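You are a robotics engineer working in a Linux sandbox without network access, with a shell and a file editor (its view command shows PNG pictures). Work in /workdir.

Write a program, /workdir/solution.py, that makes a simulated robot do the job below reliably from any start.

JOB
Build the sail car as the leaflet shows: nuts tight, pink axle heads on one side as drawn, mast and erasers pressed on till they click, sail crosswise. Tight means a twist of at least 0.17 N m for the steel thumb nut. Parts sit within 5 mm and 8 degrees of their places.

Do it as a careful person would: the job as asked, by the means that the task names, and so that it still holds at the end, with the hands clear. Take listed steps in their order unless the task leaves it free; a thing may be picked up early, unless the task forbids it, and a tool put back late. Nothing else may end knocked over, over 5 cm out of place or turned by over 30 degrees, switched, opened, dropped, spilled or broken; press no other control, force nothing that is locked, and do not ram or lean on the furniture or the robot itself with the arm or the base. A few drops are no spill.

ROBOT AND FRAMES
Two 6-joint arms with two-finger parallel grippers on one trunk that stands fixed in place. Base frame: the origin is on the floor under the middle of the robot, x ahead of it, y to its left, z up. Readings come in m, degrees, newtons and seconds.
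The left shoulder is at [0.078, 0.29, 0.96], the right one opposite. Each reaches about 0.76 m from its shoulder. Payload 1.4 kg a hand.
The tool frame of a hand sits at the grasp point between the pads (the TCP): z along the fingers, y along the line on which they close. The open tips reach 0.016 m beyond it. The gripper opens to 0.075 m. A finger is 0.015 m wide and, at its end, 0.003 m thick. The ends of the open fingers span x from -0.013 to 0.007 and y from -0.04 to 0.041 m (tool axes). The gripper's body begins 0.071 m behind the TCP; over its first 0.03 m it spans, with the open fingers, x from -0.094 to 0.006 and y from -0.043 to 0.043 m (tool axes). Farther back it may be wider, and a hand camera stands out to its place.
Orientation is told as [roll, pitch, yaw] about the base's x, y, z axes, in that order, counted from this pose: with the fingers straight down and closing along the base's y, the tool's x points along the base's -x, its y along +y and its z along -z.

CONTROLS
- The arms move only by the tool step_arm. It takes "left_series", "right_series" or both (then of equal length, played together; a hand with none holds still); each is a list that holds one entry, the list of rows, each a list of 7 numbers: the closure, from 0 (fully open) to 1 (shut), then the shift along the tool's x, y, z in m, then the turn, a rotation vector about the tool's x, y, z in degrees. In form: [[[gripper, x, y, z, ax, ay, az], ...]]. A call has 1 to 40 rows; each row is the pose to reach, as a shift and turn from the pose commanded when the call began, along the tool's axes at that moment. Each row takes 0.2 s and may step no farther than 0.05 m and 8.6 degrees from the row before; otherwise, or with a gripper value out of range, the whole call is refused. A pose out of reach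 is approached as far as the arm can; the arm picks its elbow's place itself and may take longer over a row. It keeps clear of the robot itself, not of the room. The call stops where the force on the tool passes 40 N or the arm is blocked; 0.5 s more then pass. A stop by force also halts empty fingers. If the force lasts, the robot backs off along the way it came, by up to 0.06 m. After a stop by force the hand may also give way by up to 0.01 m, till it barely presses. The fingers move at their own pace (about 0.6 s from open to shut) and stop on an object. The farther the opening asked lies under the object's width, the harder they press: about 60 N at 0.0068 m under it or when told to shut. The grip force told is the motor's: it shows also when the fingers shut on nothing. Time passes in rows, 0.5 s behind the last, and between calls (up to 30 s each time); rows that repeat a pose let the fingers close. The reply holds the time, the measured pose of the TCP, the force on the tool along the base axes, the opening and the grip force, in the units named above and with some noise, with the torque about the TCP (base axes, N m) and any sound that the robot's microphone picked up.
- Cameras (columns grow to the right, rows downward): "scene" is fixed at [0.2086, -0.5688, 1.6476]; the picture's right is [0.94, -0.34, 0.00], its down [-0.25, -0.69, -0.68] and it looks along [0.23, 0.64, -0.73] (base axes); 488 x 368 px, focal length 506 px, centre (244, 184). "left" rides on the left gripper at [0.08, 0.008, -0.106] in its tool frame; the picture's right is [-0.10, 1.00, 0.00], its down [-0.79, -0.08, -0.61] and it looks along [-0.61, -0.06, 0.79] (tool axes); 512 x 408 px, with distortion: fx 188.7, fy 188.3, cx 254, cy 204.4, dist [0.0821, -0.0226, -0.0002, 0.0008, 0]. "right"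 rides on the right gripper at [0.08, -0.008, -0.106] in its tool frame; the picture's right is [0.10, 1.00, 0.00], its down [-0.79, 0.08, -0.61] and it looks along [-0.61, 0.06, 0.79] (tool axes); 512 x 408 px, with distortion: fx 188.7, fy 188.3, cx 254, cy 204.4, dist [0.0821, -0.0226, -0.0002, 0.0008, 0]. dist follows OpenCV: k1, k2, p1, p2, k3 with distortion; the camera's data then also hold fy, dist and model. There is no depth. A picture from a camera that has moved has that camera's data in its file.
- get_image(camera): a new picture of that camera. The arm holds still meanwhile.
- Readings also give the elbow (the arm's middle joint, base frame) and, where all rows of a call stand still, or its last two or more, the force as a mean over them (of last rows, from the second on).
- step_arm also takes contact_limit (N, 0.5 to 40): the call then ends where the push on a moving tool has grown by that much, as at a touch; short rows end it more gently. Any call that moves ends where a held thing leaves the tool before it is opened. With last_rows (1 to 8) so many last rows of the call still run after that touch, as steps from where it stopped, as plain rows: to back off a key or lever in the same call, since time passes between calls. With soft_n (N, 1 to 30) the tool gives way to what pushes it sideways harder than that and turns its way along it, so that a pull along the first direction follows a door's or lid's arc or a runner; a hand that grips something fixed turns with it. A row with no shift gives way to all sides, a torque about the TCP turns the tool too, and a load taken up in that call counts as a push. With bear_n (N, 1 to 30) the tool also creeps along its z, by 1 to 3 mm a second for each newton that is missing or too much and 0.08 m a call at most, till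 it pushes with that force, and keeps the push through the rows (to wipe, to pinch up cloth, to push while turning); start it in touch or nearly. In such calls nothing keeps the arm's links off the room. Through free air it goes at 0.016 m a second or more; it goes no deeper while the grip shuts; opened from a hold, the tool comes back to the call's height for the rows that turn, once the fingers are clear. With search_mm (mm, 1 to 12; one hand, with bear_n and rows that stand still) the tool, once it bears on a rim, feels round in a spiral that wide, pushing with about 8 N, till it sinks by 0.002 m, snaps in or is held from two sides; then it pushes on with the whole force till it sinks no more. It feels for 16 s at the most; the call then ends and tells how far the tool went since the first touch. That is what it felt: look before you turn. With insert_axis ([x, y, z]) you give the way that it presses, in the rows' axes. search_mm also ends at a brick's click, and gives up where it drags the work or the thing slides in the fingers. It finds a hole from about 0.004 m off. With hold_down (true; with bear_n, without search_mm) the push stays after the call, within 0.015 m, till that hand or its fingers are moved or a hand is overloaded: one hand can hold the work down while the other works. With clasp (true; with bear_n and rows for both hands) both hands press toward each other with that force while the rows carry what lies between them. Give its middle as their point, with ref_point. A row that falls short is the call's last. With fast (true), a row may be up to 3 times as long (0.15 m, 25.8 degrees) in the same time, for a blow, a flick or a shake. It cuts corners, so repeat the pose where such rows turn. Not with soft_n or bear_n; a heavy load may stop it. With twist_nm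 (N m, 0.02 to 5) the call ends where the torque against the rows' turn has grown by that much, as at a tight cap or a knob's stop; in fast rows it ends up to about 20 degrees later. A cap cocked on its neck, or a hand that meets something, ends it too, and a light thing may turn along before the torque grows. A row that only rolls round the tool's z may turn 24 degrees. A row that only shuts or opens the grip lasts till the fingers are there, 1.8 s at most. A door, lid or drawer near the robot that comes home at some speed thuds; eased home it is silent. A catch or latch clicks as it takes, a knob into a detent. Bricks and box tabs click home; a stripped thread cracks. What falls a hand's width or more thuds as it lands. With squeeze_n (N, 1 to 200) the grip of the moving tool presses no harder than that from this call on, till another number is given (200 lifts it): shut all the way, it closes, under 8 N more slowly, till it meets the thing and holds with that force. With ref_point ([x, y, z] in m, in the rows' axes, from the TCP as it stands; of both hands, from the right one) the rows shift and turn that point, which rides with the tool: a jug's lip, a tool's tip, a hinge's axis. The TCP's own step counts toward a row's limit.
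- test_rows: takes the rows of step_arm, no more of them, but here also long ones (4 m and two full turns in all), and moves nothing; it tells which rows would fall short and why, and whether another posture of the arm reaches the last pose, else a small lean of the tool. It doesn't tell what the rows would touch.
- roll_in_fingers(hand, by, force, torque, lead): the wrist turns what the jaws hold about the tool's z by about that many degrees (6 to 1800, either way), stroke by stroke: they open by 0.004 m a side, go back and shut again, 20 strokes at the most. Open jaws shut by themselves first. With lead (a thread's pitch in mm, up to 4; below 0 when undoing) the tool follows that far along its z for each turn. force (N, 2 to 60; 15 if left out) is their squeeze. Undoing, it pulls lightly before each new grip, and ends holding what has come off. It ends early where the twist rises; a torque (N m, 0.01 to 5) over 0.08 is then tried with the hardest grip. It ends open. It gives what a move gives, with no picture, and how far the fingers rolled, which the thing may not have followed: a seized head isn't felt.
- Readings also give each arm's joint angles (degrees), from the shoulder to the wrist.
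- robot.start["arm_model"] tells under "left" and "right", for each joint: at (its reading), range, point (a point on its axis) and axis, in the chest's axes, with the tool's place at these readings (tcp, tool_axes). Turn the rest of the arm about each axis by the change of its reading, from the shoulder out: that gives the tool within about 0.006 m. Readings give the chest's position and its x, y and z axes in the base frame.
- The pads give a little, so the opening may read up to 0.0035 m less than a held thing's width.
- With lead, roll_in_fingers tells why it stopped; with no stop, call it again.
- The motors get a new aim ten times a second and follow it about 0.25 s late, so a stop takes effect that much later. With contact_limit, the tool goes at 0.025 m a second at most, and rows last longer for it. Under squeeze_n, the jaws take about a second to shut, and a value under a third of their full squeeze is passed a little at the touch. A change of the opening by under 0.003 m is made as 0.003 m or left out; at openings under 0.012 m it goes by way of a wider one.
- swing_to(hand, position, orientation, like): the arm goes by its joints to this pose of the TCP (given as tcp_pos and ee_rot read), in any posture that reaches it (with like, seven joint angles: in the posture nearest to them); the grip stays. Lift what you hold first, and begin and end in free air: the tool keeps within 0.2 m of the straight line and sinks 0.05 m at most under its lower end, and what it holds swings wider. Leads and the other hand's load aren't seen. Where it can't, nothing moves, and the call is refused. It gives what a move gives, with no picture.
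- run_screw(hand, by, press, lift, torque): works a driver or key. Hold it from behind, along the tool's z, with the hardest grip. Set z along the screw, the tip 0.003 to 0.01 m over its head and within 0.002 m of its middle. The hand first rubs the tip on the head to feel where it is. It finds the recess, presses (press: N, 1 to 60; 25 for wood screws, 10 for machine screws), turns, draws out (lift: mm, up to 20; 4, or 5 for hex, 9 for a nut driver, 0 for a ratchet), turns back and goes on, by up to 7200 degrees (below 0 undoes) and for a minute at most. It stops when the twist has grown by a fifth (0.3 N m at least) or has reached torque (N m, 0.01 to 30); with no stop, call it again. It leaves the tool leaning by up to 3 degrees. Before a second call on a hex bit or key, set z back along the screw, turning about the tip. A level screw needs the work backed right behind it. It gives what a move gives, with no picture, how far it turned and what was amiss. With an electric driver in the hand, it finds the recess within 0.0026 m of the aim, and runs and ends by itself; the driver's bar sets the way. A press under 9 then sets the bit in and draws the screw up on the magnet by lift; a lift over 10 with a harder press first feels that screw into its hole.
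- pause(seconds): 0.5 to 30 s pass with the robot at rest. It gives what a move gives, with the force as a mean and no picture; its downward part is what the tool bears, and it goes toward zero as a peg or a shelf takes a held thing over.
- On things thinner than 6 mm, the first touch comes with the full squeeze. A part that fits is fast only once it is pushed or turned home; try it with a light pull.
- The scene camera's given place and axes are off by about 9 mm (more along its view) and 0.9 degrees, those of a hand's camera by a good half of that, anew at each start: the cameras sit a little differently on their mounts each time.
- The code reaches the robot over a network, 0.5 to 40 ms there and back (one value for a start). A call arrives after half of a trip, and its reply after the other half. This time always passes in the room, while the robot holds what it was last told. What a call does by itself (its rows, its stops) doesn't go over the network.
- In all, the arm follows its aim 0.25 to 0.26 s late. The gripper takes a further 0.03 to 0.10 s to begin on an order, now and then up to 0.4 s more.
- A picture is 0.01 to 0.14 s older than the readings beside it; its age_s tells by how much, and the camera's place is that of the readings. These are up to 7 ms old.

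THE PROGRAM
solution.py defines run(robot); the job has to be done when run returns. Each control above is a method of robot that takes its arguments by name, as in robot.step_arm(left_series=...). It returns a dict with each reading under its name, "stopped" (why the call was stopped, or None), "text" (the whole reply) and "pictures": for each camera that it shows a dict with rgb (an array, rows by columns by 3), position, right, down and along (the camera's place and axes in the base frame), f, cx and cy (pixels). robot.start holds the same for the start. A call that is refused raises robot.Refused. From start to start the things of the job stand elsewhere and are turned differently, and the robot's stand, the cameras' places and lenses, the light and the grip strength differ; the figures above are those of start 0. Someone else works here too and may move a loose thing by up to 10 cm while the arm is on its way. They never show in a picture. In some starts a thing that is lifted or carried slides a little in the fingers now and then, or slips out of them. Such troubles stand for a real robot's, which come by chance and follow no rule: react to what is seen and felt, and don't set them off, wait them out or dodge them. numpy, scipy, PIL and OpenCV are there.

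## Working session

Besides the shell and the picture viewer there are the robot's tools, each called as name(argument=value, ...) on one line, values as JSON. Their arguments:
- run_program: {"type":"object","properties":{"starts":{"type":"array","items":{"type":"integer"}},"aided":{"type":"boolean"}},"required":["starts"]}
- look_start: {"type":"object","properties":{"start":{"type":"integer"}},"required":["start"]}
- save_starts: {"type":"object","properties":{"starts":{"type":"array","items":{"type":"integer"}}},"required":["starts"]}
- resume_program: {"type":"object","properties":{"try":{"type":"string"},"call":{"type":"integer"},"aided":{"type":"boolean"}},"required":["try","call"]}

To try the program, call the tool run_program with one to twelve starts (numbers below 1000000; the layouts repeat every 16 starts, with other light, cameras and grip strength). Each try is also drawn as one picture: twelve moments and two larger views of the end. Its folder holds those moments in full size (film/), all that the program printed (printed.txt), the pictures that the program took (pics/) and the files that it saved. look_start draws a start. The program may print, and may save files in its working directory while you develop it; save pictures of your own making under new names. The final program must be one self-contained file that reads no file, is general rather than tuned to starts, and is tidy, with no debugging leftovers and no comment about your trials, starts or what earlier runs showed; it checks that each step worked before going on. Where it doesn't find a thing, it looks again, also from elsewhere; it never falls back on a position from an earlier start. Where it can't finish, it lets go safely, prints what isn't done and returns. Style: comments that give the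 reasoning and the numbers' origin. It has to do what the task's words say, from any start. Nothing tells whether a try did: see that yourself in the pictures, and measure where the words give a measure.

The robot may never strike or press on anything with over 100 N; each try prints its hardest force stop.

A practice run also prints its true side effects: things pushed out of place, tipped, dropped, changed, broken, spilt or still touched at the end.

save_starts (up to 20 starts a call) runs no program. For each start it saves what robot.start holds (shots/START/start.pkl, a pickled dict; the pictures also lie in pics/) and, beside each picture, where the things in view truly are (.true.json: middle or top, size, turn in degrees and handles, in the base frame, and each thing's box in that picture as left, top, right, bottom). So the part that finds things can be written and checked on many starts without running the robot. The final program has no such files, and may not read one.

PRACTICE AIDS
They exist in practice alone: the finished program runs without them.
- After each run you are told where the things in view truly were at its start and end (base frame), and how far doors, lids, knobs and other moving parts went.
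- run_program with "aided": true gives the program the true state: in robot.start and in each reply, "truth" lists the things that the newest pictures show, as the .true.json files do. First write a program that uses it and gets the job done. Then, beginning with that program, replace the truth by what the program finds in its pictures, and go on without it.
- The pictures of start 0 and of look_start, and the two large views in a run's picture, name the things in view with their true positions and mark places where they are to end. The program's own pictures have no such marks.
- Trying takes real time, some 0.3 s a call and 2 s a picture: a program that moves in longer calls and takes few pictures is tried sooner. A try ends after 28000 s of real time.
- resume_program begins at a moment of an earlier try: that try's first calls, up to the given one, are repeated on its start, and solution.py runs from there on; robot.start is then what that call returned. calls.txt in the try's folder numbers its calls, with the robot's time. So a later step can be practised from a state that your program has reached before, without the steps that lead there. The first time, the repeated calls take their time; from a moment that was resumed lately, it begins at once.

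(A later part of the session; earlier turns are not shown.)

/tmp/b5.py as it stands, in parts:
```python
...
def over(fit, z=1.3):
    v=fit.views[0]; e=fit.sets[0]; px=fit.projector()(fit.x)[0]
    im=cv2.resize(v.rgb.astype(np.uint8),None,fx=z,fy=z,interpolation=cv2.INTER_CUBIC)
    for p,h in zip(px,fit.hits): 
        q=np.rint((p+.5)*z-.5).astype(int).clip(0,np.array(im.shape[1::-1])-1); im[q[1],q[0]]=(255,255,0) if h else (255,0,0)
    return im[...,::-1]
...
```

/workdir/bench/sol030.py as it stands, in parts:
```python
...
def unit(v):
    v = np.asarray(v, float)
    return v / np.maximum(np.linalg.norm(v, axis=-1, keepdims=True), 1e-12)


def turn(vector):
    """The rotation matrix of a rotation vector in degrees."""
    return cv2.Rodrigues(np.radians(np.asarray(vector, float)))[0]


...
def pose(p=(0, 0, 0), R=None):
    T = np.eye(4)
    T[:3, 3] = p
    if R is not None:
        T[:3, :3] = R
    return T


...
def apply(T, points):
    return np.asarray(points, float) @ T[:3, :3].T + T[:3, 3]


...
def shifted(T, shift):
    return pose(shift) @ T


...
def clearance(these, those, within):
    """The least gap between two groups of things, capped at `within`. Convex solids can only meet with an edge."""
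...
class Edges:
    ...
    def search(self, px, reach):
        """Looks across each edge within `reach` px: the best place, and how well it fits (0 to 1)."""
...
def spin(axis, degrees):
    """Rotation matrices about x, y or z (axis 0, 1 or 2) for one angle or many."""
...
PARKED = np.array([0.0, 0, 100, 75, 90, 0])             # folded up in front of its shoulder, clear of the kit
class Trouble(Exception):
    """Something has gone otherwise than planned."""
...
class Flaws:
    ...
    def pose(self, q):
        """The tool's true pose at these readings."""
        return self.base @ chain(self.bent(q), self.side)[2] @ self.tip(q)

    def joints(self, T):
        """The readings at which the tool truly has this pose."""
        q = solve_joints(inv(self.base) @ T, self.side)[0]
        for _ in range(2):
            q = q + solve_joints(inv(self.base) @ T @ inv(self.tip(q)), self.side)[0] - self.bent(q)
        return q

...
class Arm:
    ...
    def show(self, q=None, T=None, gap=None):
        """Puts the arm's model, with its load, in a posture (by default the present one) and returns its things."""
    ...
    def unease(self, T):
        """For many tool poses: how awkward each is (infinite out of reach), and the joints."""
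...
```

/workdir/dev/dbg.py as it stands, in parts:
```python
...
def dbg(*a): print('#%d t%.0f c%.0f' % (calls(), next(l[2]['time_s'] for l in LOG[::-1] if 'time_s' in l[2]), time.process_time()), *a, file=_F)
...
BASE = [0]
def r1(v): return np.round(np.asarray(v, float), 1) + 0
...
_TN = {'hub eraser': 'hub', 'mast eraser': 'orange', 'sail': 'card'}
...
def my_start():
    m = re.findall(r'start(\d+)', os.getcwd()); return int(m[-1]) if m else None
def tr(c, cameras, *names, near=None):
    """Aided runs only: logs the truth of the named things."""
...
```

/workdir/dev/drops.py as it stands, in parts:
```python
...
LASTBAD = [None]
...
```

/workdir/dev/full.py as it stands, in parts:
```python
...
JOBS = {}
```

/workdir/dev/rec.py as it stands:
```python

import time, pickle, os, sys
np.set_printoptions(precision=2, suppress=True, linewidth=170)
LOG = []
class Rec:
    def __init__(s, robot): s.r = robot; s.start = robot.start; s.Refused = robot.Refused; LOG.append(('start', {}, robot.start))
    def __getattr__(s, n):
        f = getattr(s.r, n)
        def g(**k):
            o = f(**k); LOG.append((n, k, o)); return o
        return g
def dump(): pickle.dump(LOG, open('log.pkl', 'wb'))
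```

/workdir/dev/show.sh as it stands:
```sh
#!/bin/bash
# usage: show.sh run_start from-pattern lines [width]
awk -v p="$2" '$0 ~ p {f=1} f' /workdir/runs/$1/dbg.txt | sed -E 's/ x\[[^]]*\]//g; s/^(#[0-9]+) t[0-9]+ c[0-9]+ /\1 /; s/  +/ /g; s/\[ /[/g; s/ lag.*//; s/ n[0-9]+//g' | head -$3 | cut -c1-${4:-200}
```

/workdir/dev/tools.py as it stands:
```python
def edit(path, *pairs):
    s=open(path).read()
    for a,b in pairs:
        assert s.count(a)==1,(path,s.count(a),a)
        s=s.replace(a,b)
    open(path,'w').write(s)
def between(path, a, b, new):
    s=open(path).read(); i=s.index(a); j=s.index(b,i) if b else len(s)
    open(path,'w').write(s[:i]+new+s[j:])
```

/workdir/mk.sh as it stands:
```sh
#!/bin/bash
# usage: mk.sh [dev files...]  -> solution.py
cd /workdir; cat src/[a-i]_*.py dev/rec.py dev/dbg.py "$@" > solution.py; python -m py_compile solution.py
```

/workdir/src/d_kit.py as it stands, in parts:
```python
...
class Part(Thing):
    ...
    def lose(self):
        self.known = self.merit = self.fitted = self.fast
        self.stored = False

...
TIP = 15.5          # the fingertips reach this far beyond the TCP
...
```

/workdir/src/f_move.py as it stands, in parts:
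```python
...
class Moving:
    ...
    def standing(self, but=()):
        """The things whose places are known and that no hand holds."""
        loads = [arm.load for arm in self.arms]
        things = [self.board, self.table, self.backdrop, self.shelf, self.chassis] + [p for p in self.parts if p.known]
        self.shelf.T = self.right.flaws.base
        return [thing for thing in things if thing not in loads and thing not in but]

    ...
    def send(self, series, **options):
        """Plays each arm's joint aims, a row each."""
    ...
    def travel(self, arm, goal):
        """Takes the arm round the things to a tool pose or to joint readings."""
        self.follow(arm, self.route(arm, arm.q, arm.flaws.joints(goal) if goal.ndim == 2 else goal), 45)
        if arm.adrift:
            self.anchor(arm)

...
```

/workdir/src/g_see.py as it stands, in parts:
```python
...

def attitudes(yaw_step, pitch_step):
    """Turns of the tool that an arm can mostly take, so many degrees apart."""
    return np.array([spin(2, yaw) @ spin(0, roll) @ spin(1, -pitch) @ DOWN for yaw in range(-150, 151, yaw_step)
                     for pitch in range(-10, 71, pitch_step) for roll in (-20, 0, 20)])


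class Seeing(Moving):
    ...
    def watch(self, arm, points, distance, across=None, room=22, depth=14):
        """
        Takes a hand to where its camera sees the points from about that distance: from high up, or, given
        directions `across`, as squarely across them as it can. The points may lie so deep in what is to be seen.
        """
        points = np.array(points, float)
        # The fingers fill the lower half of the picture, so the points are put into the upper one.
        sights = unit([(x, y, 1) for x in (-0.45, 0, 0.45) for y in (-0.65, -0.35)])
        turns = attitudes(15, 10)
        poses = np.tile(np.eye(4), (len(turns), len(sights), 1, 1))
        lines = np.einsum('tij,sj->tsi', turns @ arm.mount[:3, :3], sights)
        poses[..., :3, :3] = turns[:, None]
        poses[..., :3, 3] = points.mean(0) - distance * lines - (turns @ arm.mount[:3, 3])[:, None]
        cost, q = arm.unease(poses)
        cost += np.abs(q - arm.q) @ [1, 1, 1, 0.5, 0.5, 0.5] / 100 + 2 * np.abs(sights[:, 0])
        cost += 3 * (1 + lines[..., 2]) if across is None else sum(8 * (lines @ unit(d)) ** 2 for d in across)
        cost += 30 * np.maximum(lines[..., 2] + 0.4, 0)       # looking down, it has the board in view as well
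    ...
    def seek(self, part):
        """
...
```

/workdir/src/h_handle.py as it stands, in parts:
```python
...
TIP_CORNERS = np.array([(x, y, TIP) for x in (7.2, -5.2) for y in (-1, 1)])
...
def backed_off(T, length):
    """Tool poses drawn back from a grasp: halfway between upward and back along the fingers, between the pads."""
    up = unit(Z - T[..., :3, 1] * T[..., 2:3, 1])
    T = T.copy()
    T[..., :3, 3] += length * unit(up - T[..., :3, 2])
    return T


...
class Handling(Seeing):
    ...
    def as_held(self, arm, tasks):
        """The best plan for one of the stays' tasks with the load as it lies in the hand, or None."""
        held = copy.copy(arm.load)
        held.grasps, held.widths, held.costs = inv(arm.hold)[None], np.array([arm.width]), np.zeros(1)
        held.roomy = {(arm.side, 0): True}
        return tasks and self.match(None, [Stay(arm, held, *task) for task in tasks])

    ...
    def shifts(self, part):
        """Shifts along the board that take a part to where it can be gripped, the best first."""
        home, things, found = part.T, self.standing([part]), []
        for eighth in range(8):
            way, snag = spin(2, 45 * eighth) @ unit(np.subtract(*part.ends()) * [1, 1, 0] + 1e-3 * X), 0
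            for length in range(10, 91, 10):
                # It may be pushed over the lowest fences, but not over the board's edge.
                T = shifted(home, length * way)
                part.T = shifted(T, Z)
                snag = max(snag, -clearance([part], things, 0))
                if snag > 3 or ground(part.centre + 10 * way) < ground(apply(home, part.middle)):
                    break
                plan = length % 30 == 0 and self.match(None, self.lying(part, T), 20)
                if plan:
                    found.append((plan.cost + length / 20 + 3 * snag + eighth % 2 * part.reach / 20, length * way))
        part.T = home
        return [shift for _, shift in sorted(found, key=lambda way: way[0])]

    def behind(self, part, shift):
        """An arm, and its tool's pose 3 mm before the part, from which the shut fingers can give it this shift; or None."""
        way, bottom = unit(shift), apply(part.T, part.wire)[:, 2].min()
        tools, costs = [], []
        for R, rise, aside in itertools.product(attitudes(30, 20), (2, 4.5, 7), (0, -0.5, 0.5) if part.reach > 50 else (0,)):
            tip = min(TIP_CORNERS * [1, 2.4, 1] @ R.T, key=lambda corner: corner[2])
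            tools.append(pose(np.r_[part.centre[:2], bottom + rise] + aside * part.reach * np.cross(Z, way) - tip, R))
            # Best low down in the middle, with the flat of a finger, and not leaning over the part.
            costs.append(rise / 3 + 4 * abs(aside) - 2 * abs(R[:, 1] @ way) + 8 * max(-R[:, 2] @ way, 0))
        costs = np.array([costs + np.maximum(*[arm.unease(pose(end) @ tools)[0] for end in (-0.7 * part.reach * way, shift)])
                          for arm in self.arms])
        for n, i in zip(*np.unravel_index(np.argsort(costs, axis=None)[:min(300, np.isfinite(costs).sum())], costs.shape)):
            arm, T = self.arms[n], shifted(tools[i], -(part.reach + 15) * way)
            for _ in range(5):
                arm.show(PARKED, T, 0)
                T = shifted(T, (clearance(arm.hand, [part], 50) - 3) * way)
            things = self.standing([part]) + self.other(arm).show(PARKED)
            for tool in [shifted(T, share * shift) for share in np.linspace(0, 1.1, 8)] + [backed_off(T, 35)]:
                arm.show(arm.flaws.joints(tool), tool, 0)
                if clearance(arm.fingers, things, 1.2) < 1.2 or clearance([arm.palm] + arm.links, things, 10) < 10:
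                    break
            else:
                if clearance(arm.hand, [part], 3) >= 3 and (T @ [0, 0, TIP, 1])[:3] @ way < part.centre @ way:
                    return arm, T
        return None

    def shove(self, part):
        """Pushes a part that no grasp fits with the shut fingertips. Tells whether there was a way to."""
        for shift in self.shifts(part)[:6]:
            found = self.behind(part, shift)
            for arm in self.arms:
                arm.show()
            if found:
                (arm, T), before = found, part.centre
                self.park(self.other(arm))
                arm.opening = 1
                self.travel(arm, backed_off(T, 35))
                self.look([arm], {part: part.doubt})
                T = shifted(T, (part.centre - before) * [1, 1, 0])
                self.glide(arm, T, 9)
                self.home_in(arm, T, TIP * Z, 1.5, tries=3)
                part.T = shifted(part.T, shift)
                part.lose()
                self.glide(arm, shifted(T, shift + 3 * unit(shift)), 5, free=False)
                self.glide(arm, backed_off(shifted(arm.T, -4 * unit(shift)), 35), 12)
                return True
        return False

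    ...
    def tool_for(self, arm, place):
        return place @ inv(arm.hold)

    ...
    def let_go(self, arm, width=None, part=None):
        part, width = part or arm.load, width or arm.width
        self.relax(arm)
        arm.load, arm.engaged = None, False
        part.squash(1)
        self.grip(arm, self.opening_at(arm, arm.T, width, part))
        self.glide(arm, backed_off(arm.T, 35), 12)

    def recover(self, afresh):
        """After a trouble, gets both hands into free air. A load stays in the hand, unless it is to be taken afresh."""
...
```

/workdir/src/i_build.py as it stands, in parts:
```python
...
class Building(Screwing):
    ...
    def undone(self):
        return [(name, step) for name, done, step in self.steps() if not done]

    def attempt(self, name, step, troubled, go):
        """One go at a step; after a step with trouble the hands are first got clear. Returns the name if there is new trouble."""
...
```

```bash
cd /workdir; python - <<'E'
import sys; sys.path.insert(0,'dev')
from tools import *
between('src/h_handle.py','    def behind(self, part, shift):','    def shove(self, part):','''    def behind(self, part, shift):
        """An arm, and its tool's pose 3 mm before the part, from which the shut fingers can give it this shift; or None."""
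        way, bottom = unit(shift), apply(part.T, part.wire)[:, 2].min()
        tools, costs, rear = [], [], part.centre + way * ((apply(part.T, part.wire) - part.centre) @ way).min()
        for R, rise, aside in itertools.product(attitudes(30, 20, 40), (2, 6.5), (0, -0.5, 0.5) if part.reach > 50 else (0,)):
            tip = min(TIP_CORNERS * [1, 2.4, 1] @ R.T, key=lambda corner: corner[2])
            tools.append(pose(np.r_[rear[:2], bottom + rise] + aside * part.reach * np.cross(Z, way) - tip, R))
            # Best low down in the middle, with the flat of a finger, and not leaning over the part.
            costs.append(rise / 3 + 4 * abs(aside) - 2 * abs(R[:, 1] @ way) + 8 * max(-R[:, 2] @ way, 0))
        costs = np.array([costs + np.maximum(arm.unease(np.array(tools))[0], arm.unease(pose(shift) @ tools)[0]) for arm in self.arms])
        things = self.standing([part])

        def clear(arm, T):
            arm.show(PARKED, T, 0)
            return (clearance([arm.palm], things, 8) >= 8 and clearance(arm.fingers, things, 1.2) >= 1.2
                    and clearance(arm.show(arm.flaws.joints(T), T, 0)[3:], things, 10) >= 10)

        for n, i in zip(*np.unravel_index(np.argsort(costs, axis=None)[:np.isfinite(costs).sum()], costs.shape)):
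            arm, T = self.arms[n], shifted(tools[i], -30 * way)
            if clear(arm, shifted(tools[i], shift / 2)):
                for _ in range(5):
                    arm.show(PARKED, T, 0)
                    T = shifted(T, (clearance(arm.hand, [part], 50) - 3) * way)
                if (apply(T, TIP * Z) - part.centre) @ way < 0 and all(clear(arm, tool) for tool in [
                        shifted(T, share * shift) for share in np.linspace(0, 1.1, 8)] + [backed_off(T, 35)]):
                    if clearance(arm.hand, [part], 3) >= 3:
                        return arm, T
        return None

''')
edit('src/h_handle.py',("plan = length % 30 == 0 and","plan = length in (20, 40, 60, 90) and"))
edit('src/g_see.py',('''def attitudes(yaw_step, pitch_step):
    """Turns of the tool that an arm can mostly take, so many degrees apart."""
''','''def attitudes(yaw_step, pitch_step, most_roll):
    """Turns of the tool that an arm can mostly take, so many degrees apart."""
'''),("for roll in (-20, 0, 20)])","for roll in range(-most_roll, most_roll + 1, 20)])"),("attitudes(15, 10)","attitudes(15, 10, 20)"))
E
grep -n "def between" -A8 dev/tools.py | head -12
(timeout 550 python dev/gb.py hub,nut,cap,wheel 60 > tmp/g1.txt 2>&1 &) ; timeout 550 python dev/gb.py mast,sail 40; sleep 60; cat tmp/g1.txt
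```

```text
7:def between(path, a, b, new):
8-    s=open(path).read(); i=s.index(a); j=s.index(b,i) if b else len(s)
9-    open(path,'w').write(s[:i]+new+s[j:])
   mast 149 -230 yaw 86 tilt 91 0 NONE 1s
   mast 156 -205 yaw -84 tilt 91 5 0 [20.  2.  0.] right tip [-13.   1.   6.] z [ 0.7 -0.2 -0.7] 2s
   mast 145 -201 yaw -92 tilt 91 3 NONE 6s
   mast 147 -155 yaw 95 tilt 91 3 NONE 5s
mast 4/40 21s shoved 1
   sail 110 -95 yaw 149 tilt 90 4 0 [-19.  -5.   0.] right tip [65. 10.  4.] z [ 0.6  0.2 -0.8] 1s
   sail 139 -242 yaw -71 tilt 90 2 0 [ -9. -18.   0.] right tip [32. 55. 11.] z [ 0.7 -0.4 -0.6] 0s
   sail 146 -74 yaw 175 tilt 90 4 0 [ -1. -20.   0.] right tip [ 9. 52.  6.] z [ 0.5  0.6 -0.7] 1s
   sail 104 -100 yaw 82 tilt 90 0 NONE 0s
   sail 96 -107 yaw 127 tilt 90 5 0 [-32. -25.   0.] left tip [44. 33.  5.] z [ 0.5  0.  -0.9] 1s
   sail 100 -328 yaw 41 tilt 90 10 0 [-13.  15.   0.] right tip [ 36. -34.   7.] z [ 0.6  0.6 -0.6] 1s
   sail 86 -114 yaw 117 tilt 90 6 0 [-35. -19.   0.] right tip [46. 28.  6.] z [ 0.3  0.5 -0.8] 1s
   sail 124 -117 yaw 90 tilt 90 3 0 [-90.  -1.   0.] right tip [50.  6.  6.] z [ 0.3  0.5 -0.8] 0s
   sail 107 -96 yaw 135 tilt 90 5 0 [-28. -29.   0.] right tip [42. 35.  4.] z [ 0.5  0.5 -0.8] 1s
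   sail 124 -105 yaw 62 tilt 90 1 0 [-18.   9.   0.] right tip [ 46. -19.   6.] z [ 0.3  0.5 -0.8] 0s
   sail 115 -324 yaw 102 tilt 90 5 0 [-88. -20.   0.] right tip [53.  5.  4.] z [ 0.3 -0.2 -0.9] 0s
sail 11/40 9s shoved 10
   hub 66 -79 yaw 37 tilt 90 17 NONE 6s
   hub 87 -135 yaw 149 tilt 90 12 3 [-58. -15.   0.] left tip [28.  2. 10.] z [ 0.  -0.6 -0.8] 6s
   hub 43 -78 yaw -87 tilt 90 16 NONE 11s
   hub 75 -269 yaw 67 tilt 90 9 0 [ 8. 18.  0.] right tip [ -4. -26.   4.] z [ 0.3  0.2 -0.9] 1s
   hub 133 -112 yaw 65 tilt 90 5 0 [-37.  16.   0.] left tip [19. -2.  4.] z [ 0.4 -0.  -0.9] 2s
   hub 96 -194 yaw -2 tilt 90 14 0 [ -2. -60.   0.] left tip [-1. 18.  4.] z [ 0.5 -0.5 -0.8] 2s
hub 6/60 36s shoved 4
   nut 121 -138 yaw 159 tilt 180 10 0 [-56.  21.   0.] left tip [30. -7.  9.] z [ 0.5 -0.5 -0.8] 3s
   nut 115 -137 yaw 146 tilt 180 10 2 [-33.  22.   0.] left tip [ 25. -11.   9.] z [ 0.5 -0.5 -0.8] 5s
   nut 124 -112 yaw -107 tilt 180 14 0 [ 6. 19.  0.] left tip [  0. -21.   6.] z [ 0.5 -0.3 -0.8] 3s
   nut 116 -130 yaw -124 tilt 180 11 0 [-33.  22.   0.] left tip [ 27. -13.   4.] z [ 0.5 -0.5 -0.8] 3s
nut 4/60 21s shoved 4
   cap 133 -54 yaw 71 tilt 90 6 4 [-36. -18.   0.] right tip [26.  8.  4.] z [ 0.5  0.5 -0.8] 3s
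   cap 97 51 yaw 148 tilt 90 4 NONE 3s
   cap 71 -88 yaw 45 tilt 90 15 0 [-28. -29.   0.] right tip [27. 24.  4.] z [ 0.2  0.6 -0.8] 2s
cap 3/60 20s shoved 2
   wheel 90 -292 yaw 146 tilt 15 4 0 [-11. -17.   0.] right tip [23. 39.  4.] z [ 0.6  0.2 -0.8] 1s
wheel 1/60 4s shoved 1
```

```bash
cd /workdir; cat > dev/plant.py <<'E'

# Practice only: a part that has been brought to its place is let fall somewhere else, several times over.
PLANT = {}     # start: {name: times}
FORCE = {}     # start: chance that a planted part is shoved though it need not be
_R = np.random.default_rng(my_start() or 0)
AREA = {'deck': ((-140, 40), (-300, 0)), 'nut': ((-130, 130), (-150, 150)), 'wheel': ((-110, 110), (-320, 320)), 'axle': ((-130, 130), (100, 280)), 'hub eraser': ((-40, 130), (-300, -80)),
        'mast': ((60, 125), (-190, -20)), 'sail': ((40, 125), (-290, -70)), 'mast eraser': ((-130, 130), (-200, 200))}
GOES_NOW = collections.Counter()
def plant(self, arm):
    part, tasks = arm.load, []
    for _ in range(400):
        xy = np.array([_R.uniform(*AREA[part.name][0]), _R.uniform(*AREA[part.name][1]), 0])
        R = turn(_R.uniform(8, 25) * unit(np.r_[_R.normal(size=2), 0])) @ spin(2, _R.uniform(-40, 40)) @ part.T[:3, :3]
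        if part is self.sail: R = R @ spin(1, _R.choice([-15, 15]))
        T = pose(xy - R @ part.middle, R); T = shifted(T, (_R.uniform(15, 45) - apply(T, part.wire)[:, 2].min()) * Z)
        ghost = copy.copy(part); ghost.T = T
        if clearance([ghost], self.standing(), 8) < 8: continue
        plan = self.as_held(arm, [([shifted(T, 15 * Z), T],)])
        if plan and np.allclose(plan.places[-1][:3, 2], T[:3, 2], atol=0.01):
            try: self.travel(arm, self.tool_for(arm, plan.places[-1]))
            except NoWay: continue
            self.let_go(arm); self.send({arm: [arm.aim] * 8}); part.lose(); part.dropped = True
            part.force = _R.random() < FORCE.get(my_start(), 0)
            GOES_NOW.clear(); dbg('DROPPED', part.name, 'force' * part.force)
            raise Trouble('planted')
_bring0, _match0, _shove0 = Handling.bring, Handling.match, Handling.shove
def _bring(self, part, goals, mates):
    if getattr(part, 'force', False):
        part.force = False; self.seek(part); self.shove(part)
    plan = _bring0(self, part, goals, mates)
    if getattr(part, 'dropped', False): dbg('BROUGHT', part.name, 'goes', sum(GOES_NOW.values())); print('brought', part.name); part.dropped = False
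    left = PLANT.get(my_start(), {})
    if left.get(part.name) and not BASE[0]:
        left[part.name] -= 1; plant(self, plan.arm)
    return plan
def _shove(self, part):
    before = part.centre; dbg('SHOVE', part.name, r1(before))
    ok = _shove0(self, part); dbg('SHOVED', ok, r1(part.centre - before))
    tr(self, ['scene'], _TN.get(part.name, part.name)); return ok
Handling.bring, Handling.shove = _bring, _shove
def _build(self):
    goes, troubled, steps, skipped = GOES_NOW, None, self.steps, set()
    self.steps = lambda: [(name, done or name in skipped, step) for name, done, step in steps()]
    needs = {'deck': ['nut', 'axle', 'hub'], 'wheel': ['axle', 'hub'], 'axle': ['hub'], 'the mast$': ['sail', 'mast eraser'], 'the sail$': ['crosswise']}
    while self.undone():
        name, step = self.undone()[0]
        goes[name] += 1
        missing = [p for p in self.parts if not p.known]
        if goes[name] > 4 or (goes[name] > 2 and missing and LASTBAD[0] and 'nowhere' in LASTBAD[0]):
            dbg('SKIPPED', name); print('SKIPPED', name); skipped.add(name)
            skipped.update(n for k, v in needs.items() if re.search(k, name) for n, _, _ in steps() if any(w in n for w in v))
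            for p in missing: p.known, p.merit, p.T = True, 1, pose((0, 0, -500))
            continue
        troubled = self.attempt(name, step, troubled, goes[name] - 1 + (LASTBAD[0] == 'planted'))
    with contextlib.suppress(Trouble): self.recover(True)
    print('END, skipped:', sorted(skipped))
Building.build = _build
E
cat > dev/job2.py <<'E'
for s in range(213, 300):
    PLANT[s], JOBS[s], FORCE[s] = {'mast': 1, 'sail': 3}, ['the mast', 'sail'], 0.35
E
grep -n "def tr" -A12 dev/dbg.py | cut -c1-220; grep -n "_TN" dev/dbg.py | head -2 | cut -c1-200;  ./mk.sh dev/full.py dev/drops.py dev/plant.py dev/job2.py; cat dev/resume.txt
```

```text
71:def tr(c, cameras, *names, near=None):
72-    """Aided runs only: logs the truth of the named things."""
73-    if not AIDED[0]: return
74-    seen = []
75-    for cam in cameras:
76-        for t in c.robot.get_image(camera=cam).get('truth', []):
77-            p = (np.array(t['centre']) - np.r_[CENTRE[my_start() % 16], .751]) * 1000
78-            s = '%s %s y%s t%s' % (t['name'].split()[-1], np.round(p).astype(int), t.get('yaw'), t.get('tilt'))
79-            if any(n in t['name'] for n in names) and s not in seen and (near is None or near(p)): seen.append(s)
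80-    dbg('   TRUTH', ' | '.join(seen))
81-AIDED = [False]
82-_ARM = ('q', 'aim', 'droop', 'opening', 'mount', 'hold', 'width', 'engaged', 'cast')
83-_PART = ('T', 'known', 'merit', 'stored', 'doubt', 'fitted', 'fast')
22:_TN = {'hub eraser': 'hub', 'mast eraser': 'orange', 'sail': 'card'}
25:    ts = [u for l in LOG[-2:] if l[0] == 'get_image' for u in l[2].get('truth', []) if _TN.get(t.name, t.name) in u['name']]
runs/015_start24/cp_in.pkl
```

run_program(starts=[213,214,215,216], aided=true)

```text
start 213: the program ran to its end; ended at 643 s after 283 calls; force stops 0; side effects: none; picture: runs/031_start213/film.png
truly, at the start (base frame, m): yellow axle pencil middle [0.328, 0.285, 0.768], turned -13.0 degrees; blue car wheel middle [0.448, 0.235, 0.776], turned 0.0 degrees; blue car wheel middle [0.423, -0.145, 0.776], turned 0.0 degrees; yellow axle pencil middle [0.568, 0.285, 0.768], turned -13.0 degrees; blue car wheel middle [0.448, 0.315, 0.776], turned 0.0 degrees; blue car wheel middle [0.423, -0.225, 0.776], turned 0.0 degrees; green car deck middle [0.333, -0.21, 0.763], turned 0.0 degrees; striped card sail middle [0.568, -0.23, 0.788], turned -90.0 degrees; white hub eraser middle [0.498, -0.145, 0.759], turned 90.0 degrees; white hub eraser middle [0.498, -0.225, 0.759], turned 90.0 degrees; steel thumb nut middle [0.289, 0.142, 0.751], turned -139.0 degrees; steel thumb nut middle [0.303, -0.071, 0.758], turned -99.0 degrees; purple mast pencil middle [0.568, -0.125, 0.832], turned -90.0 degrees; orange mast eraser middle [0.361, -0.028, 0.759], turned 3.0 degrees
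truly, at the end (base frame, m): yellow axle pencil middle [0.328, 0.285, 0.768], turned -13.0 degrees; blue car wheel middle [0.448, 0.235, 0.776], turned 0.0 degrees; blue car wheel middle [0.423, -0.145, 0.776], turned 0.0 degrees; yellow axle pencil middle [0.568, 0.285, 0.768], turned -13.0 degrees; blue car wheel middle [0.448, 0.315, 0.776], turned 0.0 degrees; blue car wheel middle [0.423, -0.225, 0.776], turned 0.0 degrees; green car deck middle [0.333, -0.21, 0.763], turned 0.0 degrees; striped card sail middle [0.552, 0.045, 0.866], turned 90.0 degrees; white hub eraser middle [0.498, -0.145, 0.759], turned 90.0 degrees; white hub eraser middle [0.498, -0.225, 0.759], turned 90.0 degrees; steel thumb nut middle [0.289, 0.142, 0.751], turned -139.0 degrees; steel thumb nut middle [0.303, -0.071, 0.758], turned -99.0 degrees; purple mast pencil middle [0.551, 0.045, 0.849], turned -95.0 degrees; orange mast eraser middle [0.551, 0.045, 0.923], turned -90.0 degrees; car chassis middle [0.466, 0.045, 0.784], turned -90.0 degrees; sail car kit board middle [0.448, 0.045, 0.759], turned -90.0 degrees
At the mast: planted.
brought mast
At the sail: planted.
At the sail: something holds the right hand up.
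At the sail: something holds the right hand up.
At the sail: something holds the right hand up.
brought sail
At the sail: planted.
brought sail
At the sail: planted.
At the sail: the sail is not between the pads.
brought sail
END, skipped: []

start 214: the program ran to its end; ended at 615 s after 224 calls; force stops 0; side effects: none; picture: runs/031_start214/film.png
truly, at the start (base frame, m): yellow axle pencil middle [0.328, 0.335, 0.768], turned -13.0 degrees; blue car wheel middle [0.448, 0.285, 0.776], turned 0.0 degrees; blue car wheel middle [0.423, -0.095, 0.776], turned 0.0 degrees; yellow axle pencil middle [0.568, 0.335, 0.768], turned -13.0 degrees; blue car wheel middle [0.448, 0.365, 0.776], turned 0.0 degrees; blue car wheel middle [0.423, -0.175, 0.776], turned 0.0 degrees; green car deck middle [0.333, -0.16, 0.763], turned 0.0 degrees; striped card sail middle [0.568, -0.18, 0.788], turned -90.0 degrees; white hub eraser middle [0.498, -0.095, 0.759], turned 90.0 degrees; white hub eraser middle [0.498, -0.175, 0.759], turned 90.0 degrees; steel thumb nut middle [0.317, 0.128, 0.758], turned 128.0 degrees; steel thumb nut middle [0.289, 0.064, 0.749], turned 180.0 degrees; purple mast pencil middle [0.568, -0.075, 0.832], turned -90.0 degrees; orange mast eraser middle [0.523, 0.214, 0.759], turned 20.0 degrees; car chassis middle [0.465, 0.095, 0.784], turned -90.0 degrees; sail car kit board middle [0.448, 0.095, 0.759], turned -90.0 degrees
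truly, at the end (base frame, m): yellow axle pencil middle [0.328, 0.335, 0.768], turned -13.0 degrees; blue car wheel middle [0.448, 0.285, 0.776], turned 0.0 degrees; blue car wheel middle [0.423, -0.095, 0.776], turned 0.0 degrees; yellow axle pencil middle [0.568, 0.335, 0.768], turned -13.0 degrees; blue car wheel middle [0.423, -0.175, 0.776], turned 0.0 degrees; green car deck middle [0.333, -0.16, 0.763], turned 0.0 degrees; striped card sail middle [0.559, -0.135, 0.758], turned -166.0 degrees; white hub eraser middle [0.498, -0.095, 0.759], turned 90.0 degrees; white hub eraser middle [0.498, -0.175, 0.759], turned 90.0 degrees; steel thumb nut middle [0.317, 0.128, 0.758], turned 128.0 degrees; steel thumb nut middle [0.289, 0.064, 0.749], turned 180.0 degrees; purple mast pencil middle [0.551, 0.096, 0.849], turned 14.0 degrees; orange mast eraser middle [0.551, 0.096, 0.923], turned 120.0 degrees; car chassis middle [0.465, 0.095, 0.784], turned -89.0 degrees; sail car kit board middle [0.448, 0.095, 0.759], turned -90.0 degrees
At the mast: planted.
brought mast
At the sail: planted.
brought sail
At the sail: planted.
At the sail: no way to take the sail to its place.
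At the sail: no way to take the sail to its place.
At the sail: no way to take the sail to its place.
At the sail: no way to take the sail to its place.
SKIPPED the sail
END, skipped: ['the sail', 'the sail crosswise']

start 215: the program ran to its end; ended at 1446 s after 404 calls; force stops 0; side effects: none; picture: runs/031_start215/film.png
truly, at the start (base frame, m): yellow axle pencil middle [0.378, 0.285, 0.768], turned -12.0 degrees; blue car wheel middle [0.498, 0.235, 0.776], turned 0.0 degrees; blue car wheel middle [0.473, -0.145, 0.776], turned 0.0 degrees; yellow axle pencil middle [0.618, 0.285, 0.768], turned -12.0 degrees; blue car wheel middle [0.498, 0.315, 0.776], turned 0.0 degrees; blue car wheel middle [0.473, -0.225, 0.776], turned 0.0 degrees; green car deck middle [0.383, -0.21, 0.763], turned 0.0 degrees; striped card sail middle [0.618, -0.23, 0.788], turned -90.0 degrees; white hub eraser middle [0.548, -0.145, 0.759], turned 90.0 degrees; white hub eraser middle [0.548, -0.225, 0.759], turned 90.0 degrees; steel thumb nut middle [0.369, 0.068, 0.758], turned -1.0 degrees; steel thumb nut middle [0.374, 0.01, 0.758], turned -46.0 degrees; purple mast pencil middle [0.618, -0.125, 0.832], turned -90.0 degrees; orange mast eraser middle [0.45, -0.041, 0.759], turned 162.0 degrees
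truly, at the end (base frame, m): yellow axle pencil middle [0.378, 0.285, 0.768], turned -13.0 degrees; blue car wheel middle [0.498, 0.235, 0.776], turned 0.0 degrees; blue car wheel middle [0.473, -0.145, 0.776], turned 0.0 degrees; yellow axle pencil middle [0.618, 0.285, 0.768], turned -13.0 degrees; blue car wheel middle [0.498, 0.315, 0.776], turned 0.0 degrees; blue car wheel middle [0.473, -0.225, 0.776], turned 0.0 degrees; green car deck middle [0.383, -0.21, 0.763], turned 0.0 degrees; striped card sail middle [0.601, 0.045, 0.866], turned -124.0 degrees; white hub eraser middle [0.55, -0.146, 0.759], turned 92.0 degrees; white hub eraser middle [0.548, -0.225, 0.759], turned 90.0 degrees; steel thumb nut middle [0.369, 0.068, 0.758], turned -1.0 degrees; steel thumb nut middle [0.374, 0.01, 0.758], turned -46.0 degrees; purple mast pencil middle [0.601, 0.046, 0.849], turned 135.0 degrees; orange mast eraser middle [0.601, 0.046, 0.923], turned 160.0 degrees; car chassis middle [0.515, 0.045, 0.784], turned -89.0 degrees; sail car kit board middle [0.498, 0.045, 0.759], turned -90.0 degrees
At the mast: planted.
brought mast
At the sail: planted.
brought sail
At the sail: planted.
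brought sail
At the sail: planted.
brought sail
At the sail: the sail sticks on its way.
At the sail: the sail is nowhere to be seen.
SKIPPED the sail
END, skipped: ['the sail', 'the sail crosswise']

start 216: the program ran to its end; ended at 550 s after 249 calls; force stops 0; side effects: none; picture: runs/031_start216/film.png
truly, at the start (base frame, m): yellow axle pencil middle [0.328, 0.235, 0.768], turned -12.0 degrees; blue car wheel middle [0.448, 0.185, 0.776], turned 0.0 degrees; blue car wheel middle [0.423, -0.195, 0.776], turned 0.0 degrees; yellow axle pencil middle [0.568, 0.235, 0.768], turned -12.0 degrees; blue car wheel middle [0.448, 0.265, 0.776], turned 0.0 degrees; blue car wheel middle [0.423, -0.275, 0.776], turned 0.0 degrees; green car deck middle [0.333, -0.26, 0.763], turned 0.0 degrees; striped card sail middle [0.568, -0.28, 0.788], turned -90.0 degrees; white hub eraser middle [0.498, -0.195, 0.759], turned 90.0 degrees; white hub eraser middle [0.498, -0.275, 0.759], turned 90.0 degrees; steel thumb nut middle [0.303, 0.077, 0.758], turned 131.0 degrees; steel thumb nut middle [0.323, -0.12, 0.758], turned 90.0 degrees; purple mast pencil middle [0.568, -0.175, 0.832], turned -90.0 degrees; orange mast eraser middle [0.546, 0.073, 0.759], turned 158.0 degrees; car chassis middle [0.465, -0.005, 0.784], turned -90.0 degrees; sail car kit board middle [0.448, -0.005, 0.759], turned -90.0 degrees
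truly, at the end (base frame, m): yellow axle pencil middle [0.328, 0.235, 0.768], turned -13.0 degrees; blue car wheel middle [0.448, 0.185, 0.776], turned 0.0 degrees; blue car wheel middle [0.423, -0.195, 0.776], turned 4.0 degrees; yellow axle pencil middle [0.568, 0.235, 0.768], turned -13.0 degrees; blue car wheel middle [0.448, 0.265, 0.776], turned 0.0 degrees; blue car wheel middle [0.423, -0.275, 0.776], turned 0.0 degrees; green car deck middle [0.333, -0.26, 0.763], turned 0.0 degrees; striped card sail middle [0.552, -0.005, 0.866], turned -90.0 degrees; white hub eraser middle [0.498, -0.196, 0.759], turned 89.0 degrees; white hub eraser middle [0.498, -0.275, 0.759], turned 90.0 degrees; steel thumb nut middle [0.303, 0.077, 0.758], turned 131.0 degrees; steel thumb nut middle [0.323, -0.12, 0.758], turned 90.0 degrees; purple mast pencil middle [0.551, -0.006, 0.849], turned -163.0 degrees; orange mast eraser middle [0.551, -0.006, 0.923], turned -78.0 degrees; car chassis middle [0.466, -0.005, 0.784], turned -90.0 degrees; sail car kit board middle [0.448, -0.005, 0.759], turned -90.0 degrees
At the mast: planted.
brought mast
At the sail: planted.
brought sail
At the sail: planted.
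brought sail
At the sail: planted.
At the sail: the sail is not between the pads.
brought sail
END, skipped: []
```

```bash
cd /workdir; for s in 213 214 215 216; do cp runs/031_start$s/hunts.pkl bench/hunts/c$s.pkl; echo == $s; grep -E "DROPPED|TRUTH|FOUND|SHOV|BROUGHT|!!! |TAKE" runs/031_start$s/dbg.txt | sed -E 's/^(#[0-9]+) t[0-9]+ c[0-9]+ /\1 /; s/  +/ /g; s/\[ /[/g; s/ \| (eraser|chassis|board|leaflet).*//; s/ q \[.*//; s/_ti2<//' | grep -v "planted\|no place from\|TAKE mast eraser" | awk '/DROPPED sail/{f=1} f' | cut -c1-125 | head -34; done
```

```text
== 213
#91 DROPPED sail 
#92 TRUTH sail [92 -313 11] y-115.0 t90
#95 FOUND sail [92.5 -312.8 11.1] [-0.9 0.43 0.01]
#95 TAKE sail right cost 8.6 z src [0.46 -0.01 -0.89] dst [0.32 0.3 -0.9 ] at [-8.8 -152.5 7.2] g [-18.4 0. 35.8]
#112 TAKE sail right cost 9.7 z src [0. 0. -1.] dst [0.64 0.77 -0. ] at [103.6 -1.4 76.5] g [-16.8 0. 55.1]
#120 !!! Trouble something holds the right hand up home_in<g<take<g<carry
#121 TRUTH sail [11 -119 7] y-29.0 t90
#124 TAKE sail right cost 12.1 z src [0. 0. -1.] dst [0.64 0.77 -0. ] at [103.6 -1.4 76.5] g [-16.8 0. 55.1]
#137 !!! Trouble something holds the right hand up home_in<g<take<g<carry
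#138 TRUTH sail [11 -119 7] y-29.0 t90
#141 TAKE sail right cost 15.0 z src [0.01 0. -1. ] dst [0.64 0.77 -0. ] at [103.6 -1.4 76.5] g [-16.8 0. 55.1]
#150 !!! Trouble something holds the right hand up home_in<g<take<g<carry
#151 TRUTH sail [11 -119 7] y-29.0 t90
#154 TAKE sail right cost 16.0 z src [0.05 0.08 -1. ] dst [0.64 0.76 0.09] at [103.6 -1.4 76.5] g [-17.4 0. 54.4]
#167 BROUGHT sail goes 4
#171 DROPPED sail 
#172 TRUTH sail [125 -200 22] y-6.0 t66
#177 FOUND sail [125.6 -199.8 22.1] [0.12 0.91 0.41]
#177 TAKE sail right cost 10.3 z src [0. 0.41 -0.91] dst [0.64 0.77 -0.01] at [103.6 -1.1 76.6] g [-16.8 0. 55.1]
#189 BROUGHT sail goes 1
#193 DROPPED sail 
#194 TRUTH sail [92 -180 25] y124.0 t109
#201 FOUND sail [92.1 -180.1 25. ] [0.83 0.47 0.31]
#201 TAKE sail right cost 9.5 z src [0.13 0.38 -0.92] dst [0.64 0.77 -0.01] at [103.3 -0.8 76.8] g [-16.8 0. 55.1]
#215 !!! Trouble the sail is not between the pads take<g<carry<_carry<bring
#216 TRUTH sail [92 -179 24] y128.0 t108
#219 FOUND sail [91.7 -179.3 25. ] [0.8 0.52 0.3 ]
#219 TAKE sail right cost 11.7 z src [0.09 0.39 -0.92] dst [0.64 0.77 -0.01] at [103.3 -0.8 76.8] g [-16.8 0. 55.1]
#232 BROUGHT sail goes 2
#242 TRUTH sail [104 0 115] y140.0 t179
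#246 TRUTH sail [104 1 115] y140.0 t180
#256 TRUTH sail [104 0 115] y90.0 t180
#274 TRUTH pencil [104 0 98] y-95.0 t0
#277 TRUTH pencil [103 0 98] y-95.0 t0
== 214
#106 DROPPED sail force
#107 TRUTH sail [39 -152 12] y-89.0 t90
#110 FOUND sail [39.4 -152. 12.4] [1. 0.01 0. ]
#110 SHOVE sail [39.4 -152. 12.4]
#117 SHOVED True [-0.3 19.6 0.1]
#118 TRUTH sail [44 -135 10] y-94.0 t90
#124 FOUND sail [43.5 -135.1 10.4] [1. -0.07 0. ]
#124 TAKE sail left cost 8.2 z src [0.33 -0.19 -0.92] dst [0.13 -0.34 -0.93] at [-20. -82.5 7.2] g [-18.3 0. 36.6]
#143 TAKE sail right cost 8.5 z src [-0. -0. -1.] dst [0.64 0.77 -0.01] at [103.1 -0.3 76.1] g [-16.8 0. 55.1]
#159 BROUGHT sail goes 1
#164 DROPPED sail force
#165 TRUTH sail [111 -230 7] y-166.0 t90
#170 FOUND sail [111.5 -230. 7.7] [0.25 -0.97 0. ]
#170 SHOVE sail [111.5 -230. 7.7]
#170 SHOVED False [0. 0. 0.]
#171 TRUTH sail [111 -230 7] y-166.0 t90
#171 SHOVE sail [111.5 -230. 7.7]
#171 SHOVED False [0. 0. 0.]
#172 TRUTH sail [111 -230 7] y-166.0 t90
#172 !!! NoWay no way to take the sail to its place bring<_bring<fit_sail<attempt<go
#173 TRUTH sail [111 -230 7] y-166.0 t90
#178 FOUND sail [111.4 -229.9 7.8] [0.24 -0.97 0. ]
#178 SHOVE sail [111.4 -229.9 7.8]
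#178 SHOVED False [0. 0. 0.]
#179 TRUTH sail [111 -230 7] y-166.0 t90
#179 !!! NoWay no way to take the sail to its place bring<_bring<fit_sail<attempt<go
#180 TRUTH sail [111 -230 7] y-166.0 t90
#185 FOUND sail [110.9 -230.1 8.3] [0.24 -0.97 0. ]
#185 SHOVE sail [110.9 -230.1 8.3]
#185 SHOVED False [0. 0. 0.]
#186 TRUTH sail [111 -230 7] y-166.0 t90
#186 !!! NoWay no way to take the sail to its place bring<_bring<fit_sail<attempt<go
#187 TRUTH sail [111 -230 7] y-166.0 t90
#192 FOUND sail [111. -230.1 8.2] [0.24 -0.97 0. ]
== 215
#110 DROPPED sail force
#111 TRUTH sail [128 -88 7] y-126.0 t90
#114 FOUND wheel [0.3 269.9 25.4] [0. 1. -0.]
#117 FOUND sail [128.5 -88.6 7.6] [-0.81 0.58 0.01]
#117 SHOVE sail [128.5 -88.6 7.6]
#123 SHOVED True [-88.9 -14.8 0. ]
#124 TRUTH sail [107 -89 7] y-160.0 t90
#128 FOUND sail [106.6 -89.5 7.8] [0.35 -0.94 0. ]
#128 SHOVE sail [106.6 -89.5 7.8]
#134 SHOVED True [-87.1 -30.6 -0.9]
#135 TRUTH sail [69 -104 7] y-157.0 t90
#139 FOUND sail [69.6 -104.4 7.9] [-0.39 0.92 0. ]
#139 SHOVE sail [69.6 -104.4 7.9]
#144 SHOVED True [-55.4 -23.4 -0.4]
#145 TRUTH sail [18 -112 8] y-172.0 t90
#147 FOUND sail [18.8 -111.5 7.3] [0.13 -0.99 0. ]
#147 TAKE sail right cost 13.9 z src [-0.18 0.4 -0.9 ] dst [0.91 0. -0.43] at [101.9 -0.4 77.3] g [-17.5 0. 39.3]
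#168 BROUGHT sail goes 1
#172 DROPPED sail 
#173 TRUTH sail [80 -118 37] y-116.0 t0
#178 FOUND sail [80.8 -118.3 37.7] [-0. 0. 1.]
#178 TAKE sail right cost 6.6 z src [0.23 0.83 -0.5 ] dst [0.56 0.66 -0.5 ] at [101.6 -0.5 77.3] g [1.2 -6.9 66.9]
#195 BROUGHT sail goes 1
#199 DROPPED sail force
#200 TRUTH sail [69 -205 20] y-121.0 t77
#205 FOUND sail [68.9 -204.8 20.2] [-0.86 0.47 0.2 ]
#205 SHOVE sail [68.9 -204.8 20.2]
#211 SHOVED True [17.2 -10.3 0. ]
#212 TRUTH sail [82 -208 19] y-114.0 t80
#214 FOUND sail [81.9 -208. 19.6] [-0.91 0.37 0.16]
#214 TAKE sail right cost 9.8 z src [0.48 0.01 -0.88] dst [0.55 0.19 -0.81] at [-122.5 91.2 7.2] g [-18.1 0. 33.8]
#234 TAKE sail left cost 8.2 z src [0. -0. -1.] dst [0.64 -0.77 -0. ] at [101.9 -0.5 77.4] g [-16.8 0. 55.1]
#251 BROUGHT sail goes 1
#263 TRUTH sail [104 -1 115] y-140.0 t179
== 216
#76 DROPPED sail 
#77 TRUTH sail [117 -246 14] y-102.0 t90
#80 FOUND sail [116.8 -246.4 14.6] [-0.98 0.2 0.01]
#80 TAKE sail right cost 8.4 z src [0.28 -0.32 -0.91] dst [0.28 0.23 -0.93] at [-8.8 -152.5 7.2] g [-18.3 0. 36.6]
#97 TAKE sail right cost 8.6 z src [0.01 0.01 -1. ] dst [0.64 0.77 -0.01] at [102.8 0.1 76.8] g [-16.8 0. 55.1]
#113 BROUGHT sail goes 1
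#117 DROPPED sail 
#118 TRUTH sail [115 -98 7] y-15.0 t90
#121 FOUND sail [115.6 -98.1 7.9] [0.26 0.96 0. ]
#121 TAKE sail right cost 9.7 z src [0.12 0.49 -0.86] dst [0.35 0.37 -0.86] at [-8.8 -152.5 7.2] g [-18.3 0. 34.8]
#138 TAKE sail right cost 8.7 z src [0.01 0. -1. ] dst [0.64 0.77 -0. ] at [103. -0.6 76.9] g [-16.8 0. 55.1]
#153 BROUGHT sail goes 1
#157 DROPPED sail 
#158 TRUTH sail [70 -129 12] y-15.0 t90
#163 FOUND sail [70.2 -129.2 12. ] [0.26 0.96 0.01]
#163 TAKE sail right cost 9.4 z src [0.21 -0.05 -0.98] dst [0.64 0.77 0. ] at [102.7 -0.9 76.9] g [-16.8 0. 55.1]
#174 !!! Trouble the sail is not between the pads take<g<carry<_carry<bring
#175 TRUTH sail [69 -129 8] y-19.0 t90
#178 FOUND sail [69.2 -128.6 7. ] [0.32 0.95 0. ]
#178 TAKE sail right cost 11.0 z src [0.11 -0.04 -0.99] dst [0.64 0.77 0. ] at [102.7 -0.9 76.9] g [-16.8 0. 55.1]
#194 BROUGHT sail goes 2
#203 TRUTH sail [102 -1 115] y-40.0 t1
#208 TRUTH sail [102 -1 115] y-40.0 t0
#217 TRUTH sail [103 0 115] y-90.0 t0
#241 TRUTH pencil [103 -1 98] y-163.0 t0
#244 TRUTH pencil [103 0 98] y-163.0 t0
#248 TRUTH pencil [103 -1 98] y-163.0 t0
```

```bash
cd /workdir; dev/show.sh 031_start215 "^#251.*BROUGHT" 60 170 | grep -v "hunt sail False" | head -42; dev/show.sh 031_start213 "^#112.*TAKE" 14 200; grep -n "^#11[3-9]\|^#120" runs/031_start213/dbg.txt | cut -c1-250 | tail -4
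```

```text
#251 BROUGHT sail goes 1
#253 home [-0.4 0.6 -1.7] [0.1 0.2 -0.1]
#254 short l 95.2 [-0.1 -0.5 95.2] [0. 0.2 -0.1]
#254 short l 95.2 [-0.1 -0.5 95.2] [0. 0.2 -0.1]
#255 short l 86.6 [2.1 -0.2 86.6] [-0.3 -1. -0.2]
#256 short l 68.2 [0.1 0.1 68.2] [0. 0.4 -0.2]
#257 short l 51.2 [0.2 -0.1 51.2] [0. 0. -0.2]
#258 short l 34.1 [0.3 -0.6 34.1] [0. 0. -0.1]
#259 short l 17.0 [0.5 0.4 17. ] [0. 0. 0.]
#260 short l 5.5 [1.4 -0.1 5.5] [-0.3 -0.9 -0.1]
#261 short l 5.2 [2. -1.1 5.2] [-0.4 -1.3 -0.1]
#262 short l 5.2 [1.7 -1.2 5.2] [-0.4 -1.2 -0.2]
#263 TRUTH sail [104 -1 115] y-140.0 t179 | board [0 0 8] y-90.0 t0 | leaflet [312 118 122] y-82.0 t0
#264 short l 9.4 [-0.6 1.7 9.4] [0.1 0.1 0.2]
#265 short l 5.5 [1.4 -2. 5.5] [-0.3 -1.4 -0.6]
#266 short l 5.0 [1.6 -1. 5. ] [-0.3 -1.1 -0.5]
#267 TRUTH sail [105 -2 115] y-140.0 t179 | board [0 0 8] y-90.0 t0 | leaflet [312 118 122] y-82.0 t0
#268 short l 9.3 [-0.1 -0.1 9.3] [0.2 0.9 0.2]
#269 short l 5.3 [1.9 -0.2 5.3] [-0.4 -1.4 -0.3]
#270 short l 5.2 [1.7 -1.4 5.2] [-0.5 -1.5 -0.3]
#271 short l 4.9 [1.5 -0.6 4.9] [-0.2 -1. -0.2]
#272 TRUTH sail [103 0 115] y-140.0 t179 | board [0 0 8] y-90.0 t0 | leaflet [312 118 122] y-82.0 t0
#273 short l 16.9 [0.1 1.9 16.9] [0.2 0.9 0.1]
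#274 short l 5.5 [1.4 -0.9 5.5] [-0.4 -1.1 0. ]
#275 short l 5.1 [2.8 -0.9 5.1] [-0.6 -1.4 -0.1]
#276 short l 4.8 [2.8 -0.2 4.8] [-0.4 -1.2 -0.1]
#277 TRUTH sail [104 -1 115] y-139.0 t180 | board [0 0 8] y-90.0 t0 | leaflet [312 118 122] y-82.0 t0
#278 short l 24.3 [-1.3 -0.1 24.3] [0.1 0.2 0. ]
#279 short l 8.2 [0.1 0.7 8.2] [0. -0.2 -0.1]
#280 short l 5.2 [2. -0.6 5.2] [-0.3 -1.3 -0.2]
#281 short l 4.4 [1.6 -0.6 4.4] [-0.3 -0.9 -0.3]
#282 TRUTH sail [105 0 115] y-140.0 t180 | board [0 0 8] y-90.0 t0 | leaflet [312 118 122] y-82.0 t0
#283 short l 30.7 [-1.3 2.6 30.7] [0.1 0.2 0. ]
#284 short l 17.4 [-0.5 -0.1 17.4] [-0.1 -0.5 -0.2]
#285 short l 5.6 [0.4 -0.1 5.6] [-0.1 -0.5 -0.3]
#286 short l 5.5 [1.2 -0.7 5.5] [-0.3 -1.2 -0.4]
#287 short l 4.8 [0.7 -1.5 4.8] [-0.3 -1.1 -0.4]
#288 TRUTH sail [105 -3 115] y-140.0 t179 | board [0 0 8] y-90.0 t0 | leaflet [312 118 122] y-82.0 t0
#289 short l 37.3 [2.7 -1.6 37.3] [0.1 0.1 0. ]
#290 short l 23.8 [1.6 -0.4 23.8] [-0.1 -0.6 0. ]
#291 short l 9.8 [1.1 -0.1 9.8] [0. -0.4 0. ]
#292 short l 5.1 [2.5 -0.4 5.1] [-0.3 -1.3 0.1]
#112 TAKE sail right cost 9.7 z src [0. 0. -1.] dst [0.64 0.77 -0. ] at [103.6 -1.4 76.5] g [-16.8 0. 55.1] q [29. 46. 116. -74. 70. -1.]
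#114 L25 r 0.85 | sail 0.91/0.91 t0.98 p[-7.7 -151.8 7.3] z[0.49 0.87 0.01] E[0 0 1]
#115 home [0.8 0.4 0.8] [0.2 -0.2 0. ]
#120 !!! Trouble something holds the right hand up _ti2<home_in<g<take<g<carry
#121 TRUTH sail [11 -119 7] y-29.0 t90
#121 === STEP 14 the sail go 1
#124 TAKE sail right cost 12.1 z src [0. 0. -1.] dst [0.64 0.77 -0. ] at [103.6 -1.4 76.5] g [-16.8 0. 55.1] q [29. 46. 116. -74. 70. -1.]
#126 L26 r 0.82 | sail 0.92/0.92 t0.98 p[-7.7 -151.8 7.3] z[0.49 0.87 0.01] E[0 0 1]
#132 home [1.4 0.9 1. ] [0. -0.1 0. ]
#137 !!! Trouble something holds the right hand up _ti2<home_in<g<take<g<carry
#138 TRUTH sail [11 -119 7] y-29.0 t90
#138 === STEP 14 the sail go 2
#141 TAKE sail right cost 15.0 z src [0.01 0. -1. ] dst [0.64 0.77 -0. ] at [103.6 -1.4 76.5] g [-16.8 0. 55.1] q [29. 46. 116. -74. 70. -1.]
#143 L27 r 0.83 | sail 0.91/0.91 t0.98 p[-7.7 -151.8 7.2] z[0.49 0.87 0.01] E[0 0 1]
96:#114 t258 c90 L25 r 0.85 n2245 x[ 0.7 -0.2 -0.3  0.  -0.3  0.1] | sail 0.91/0.91 t0.98 n369 x[ 0.  -0.2  0.   0.1  0.   0. ] p[  -7.7 -151.8    7.3] z[0.49 0.87 0.01] E[0 0 1]
97:#115 t261 c90   home [0.8 0.4 0.8] [ 0.2 -0.2  0. ]
98:#120 t267 c90 !!! Trouble something holds the right hand up _ti2<home_in<g<take<g<carry
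```

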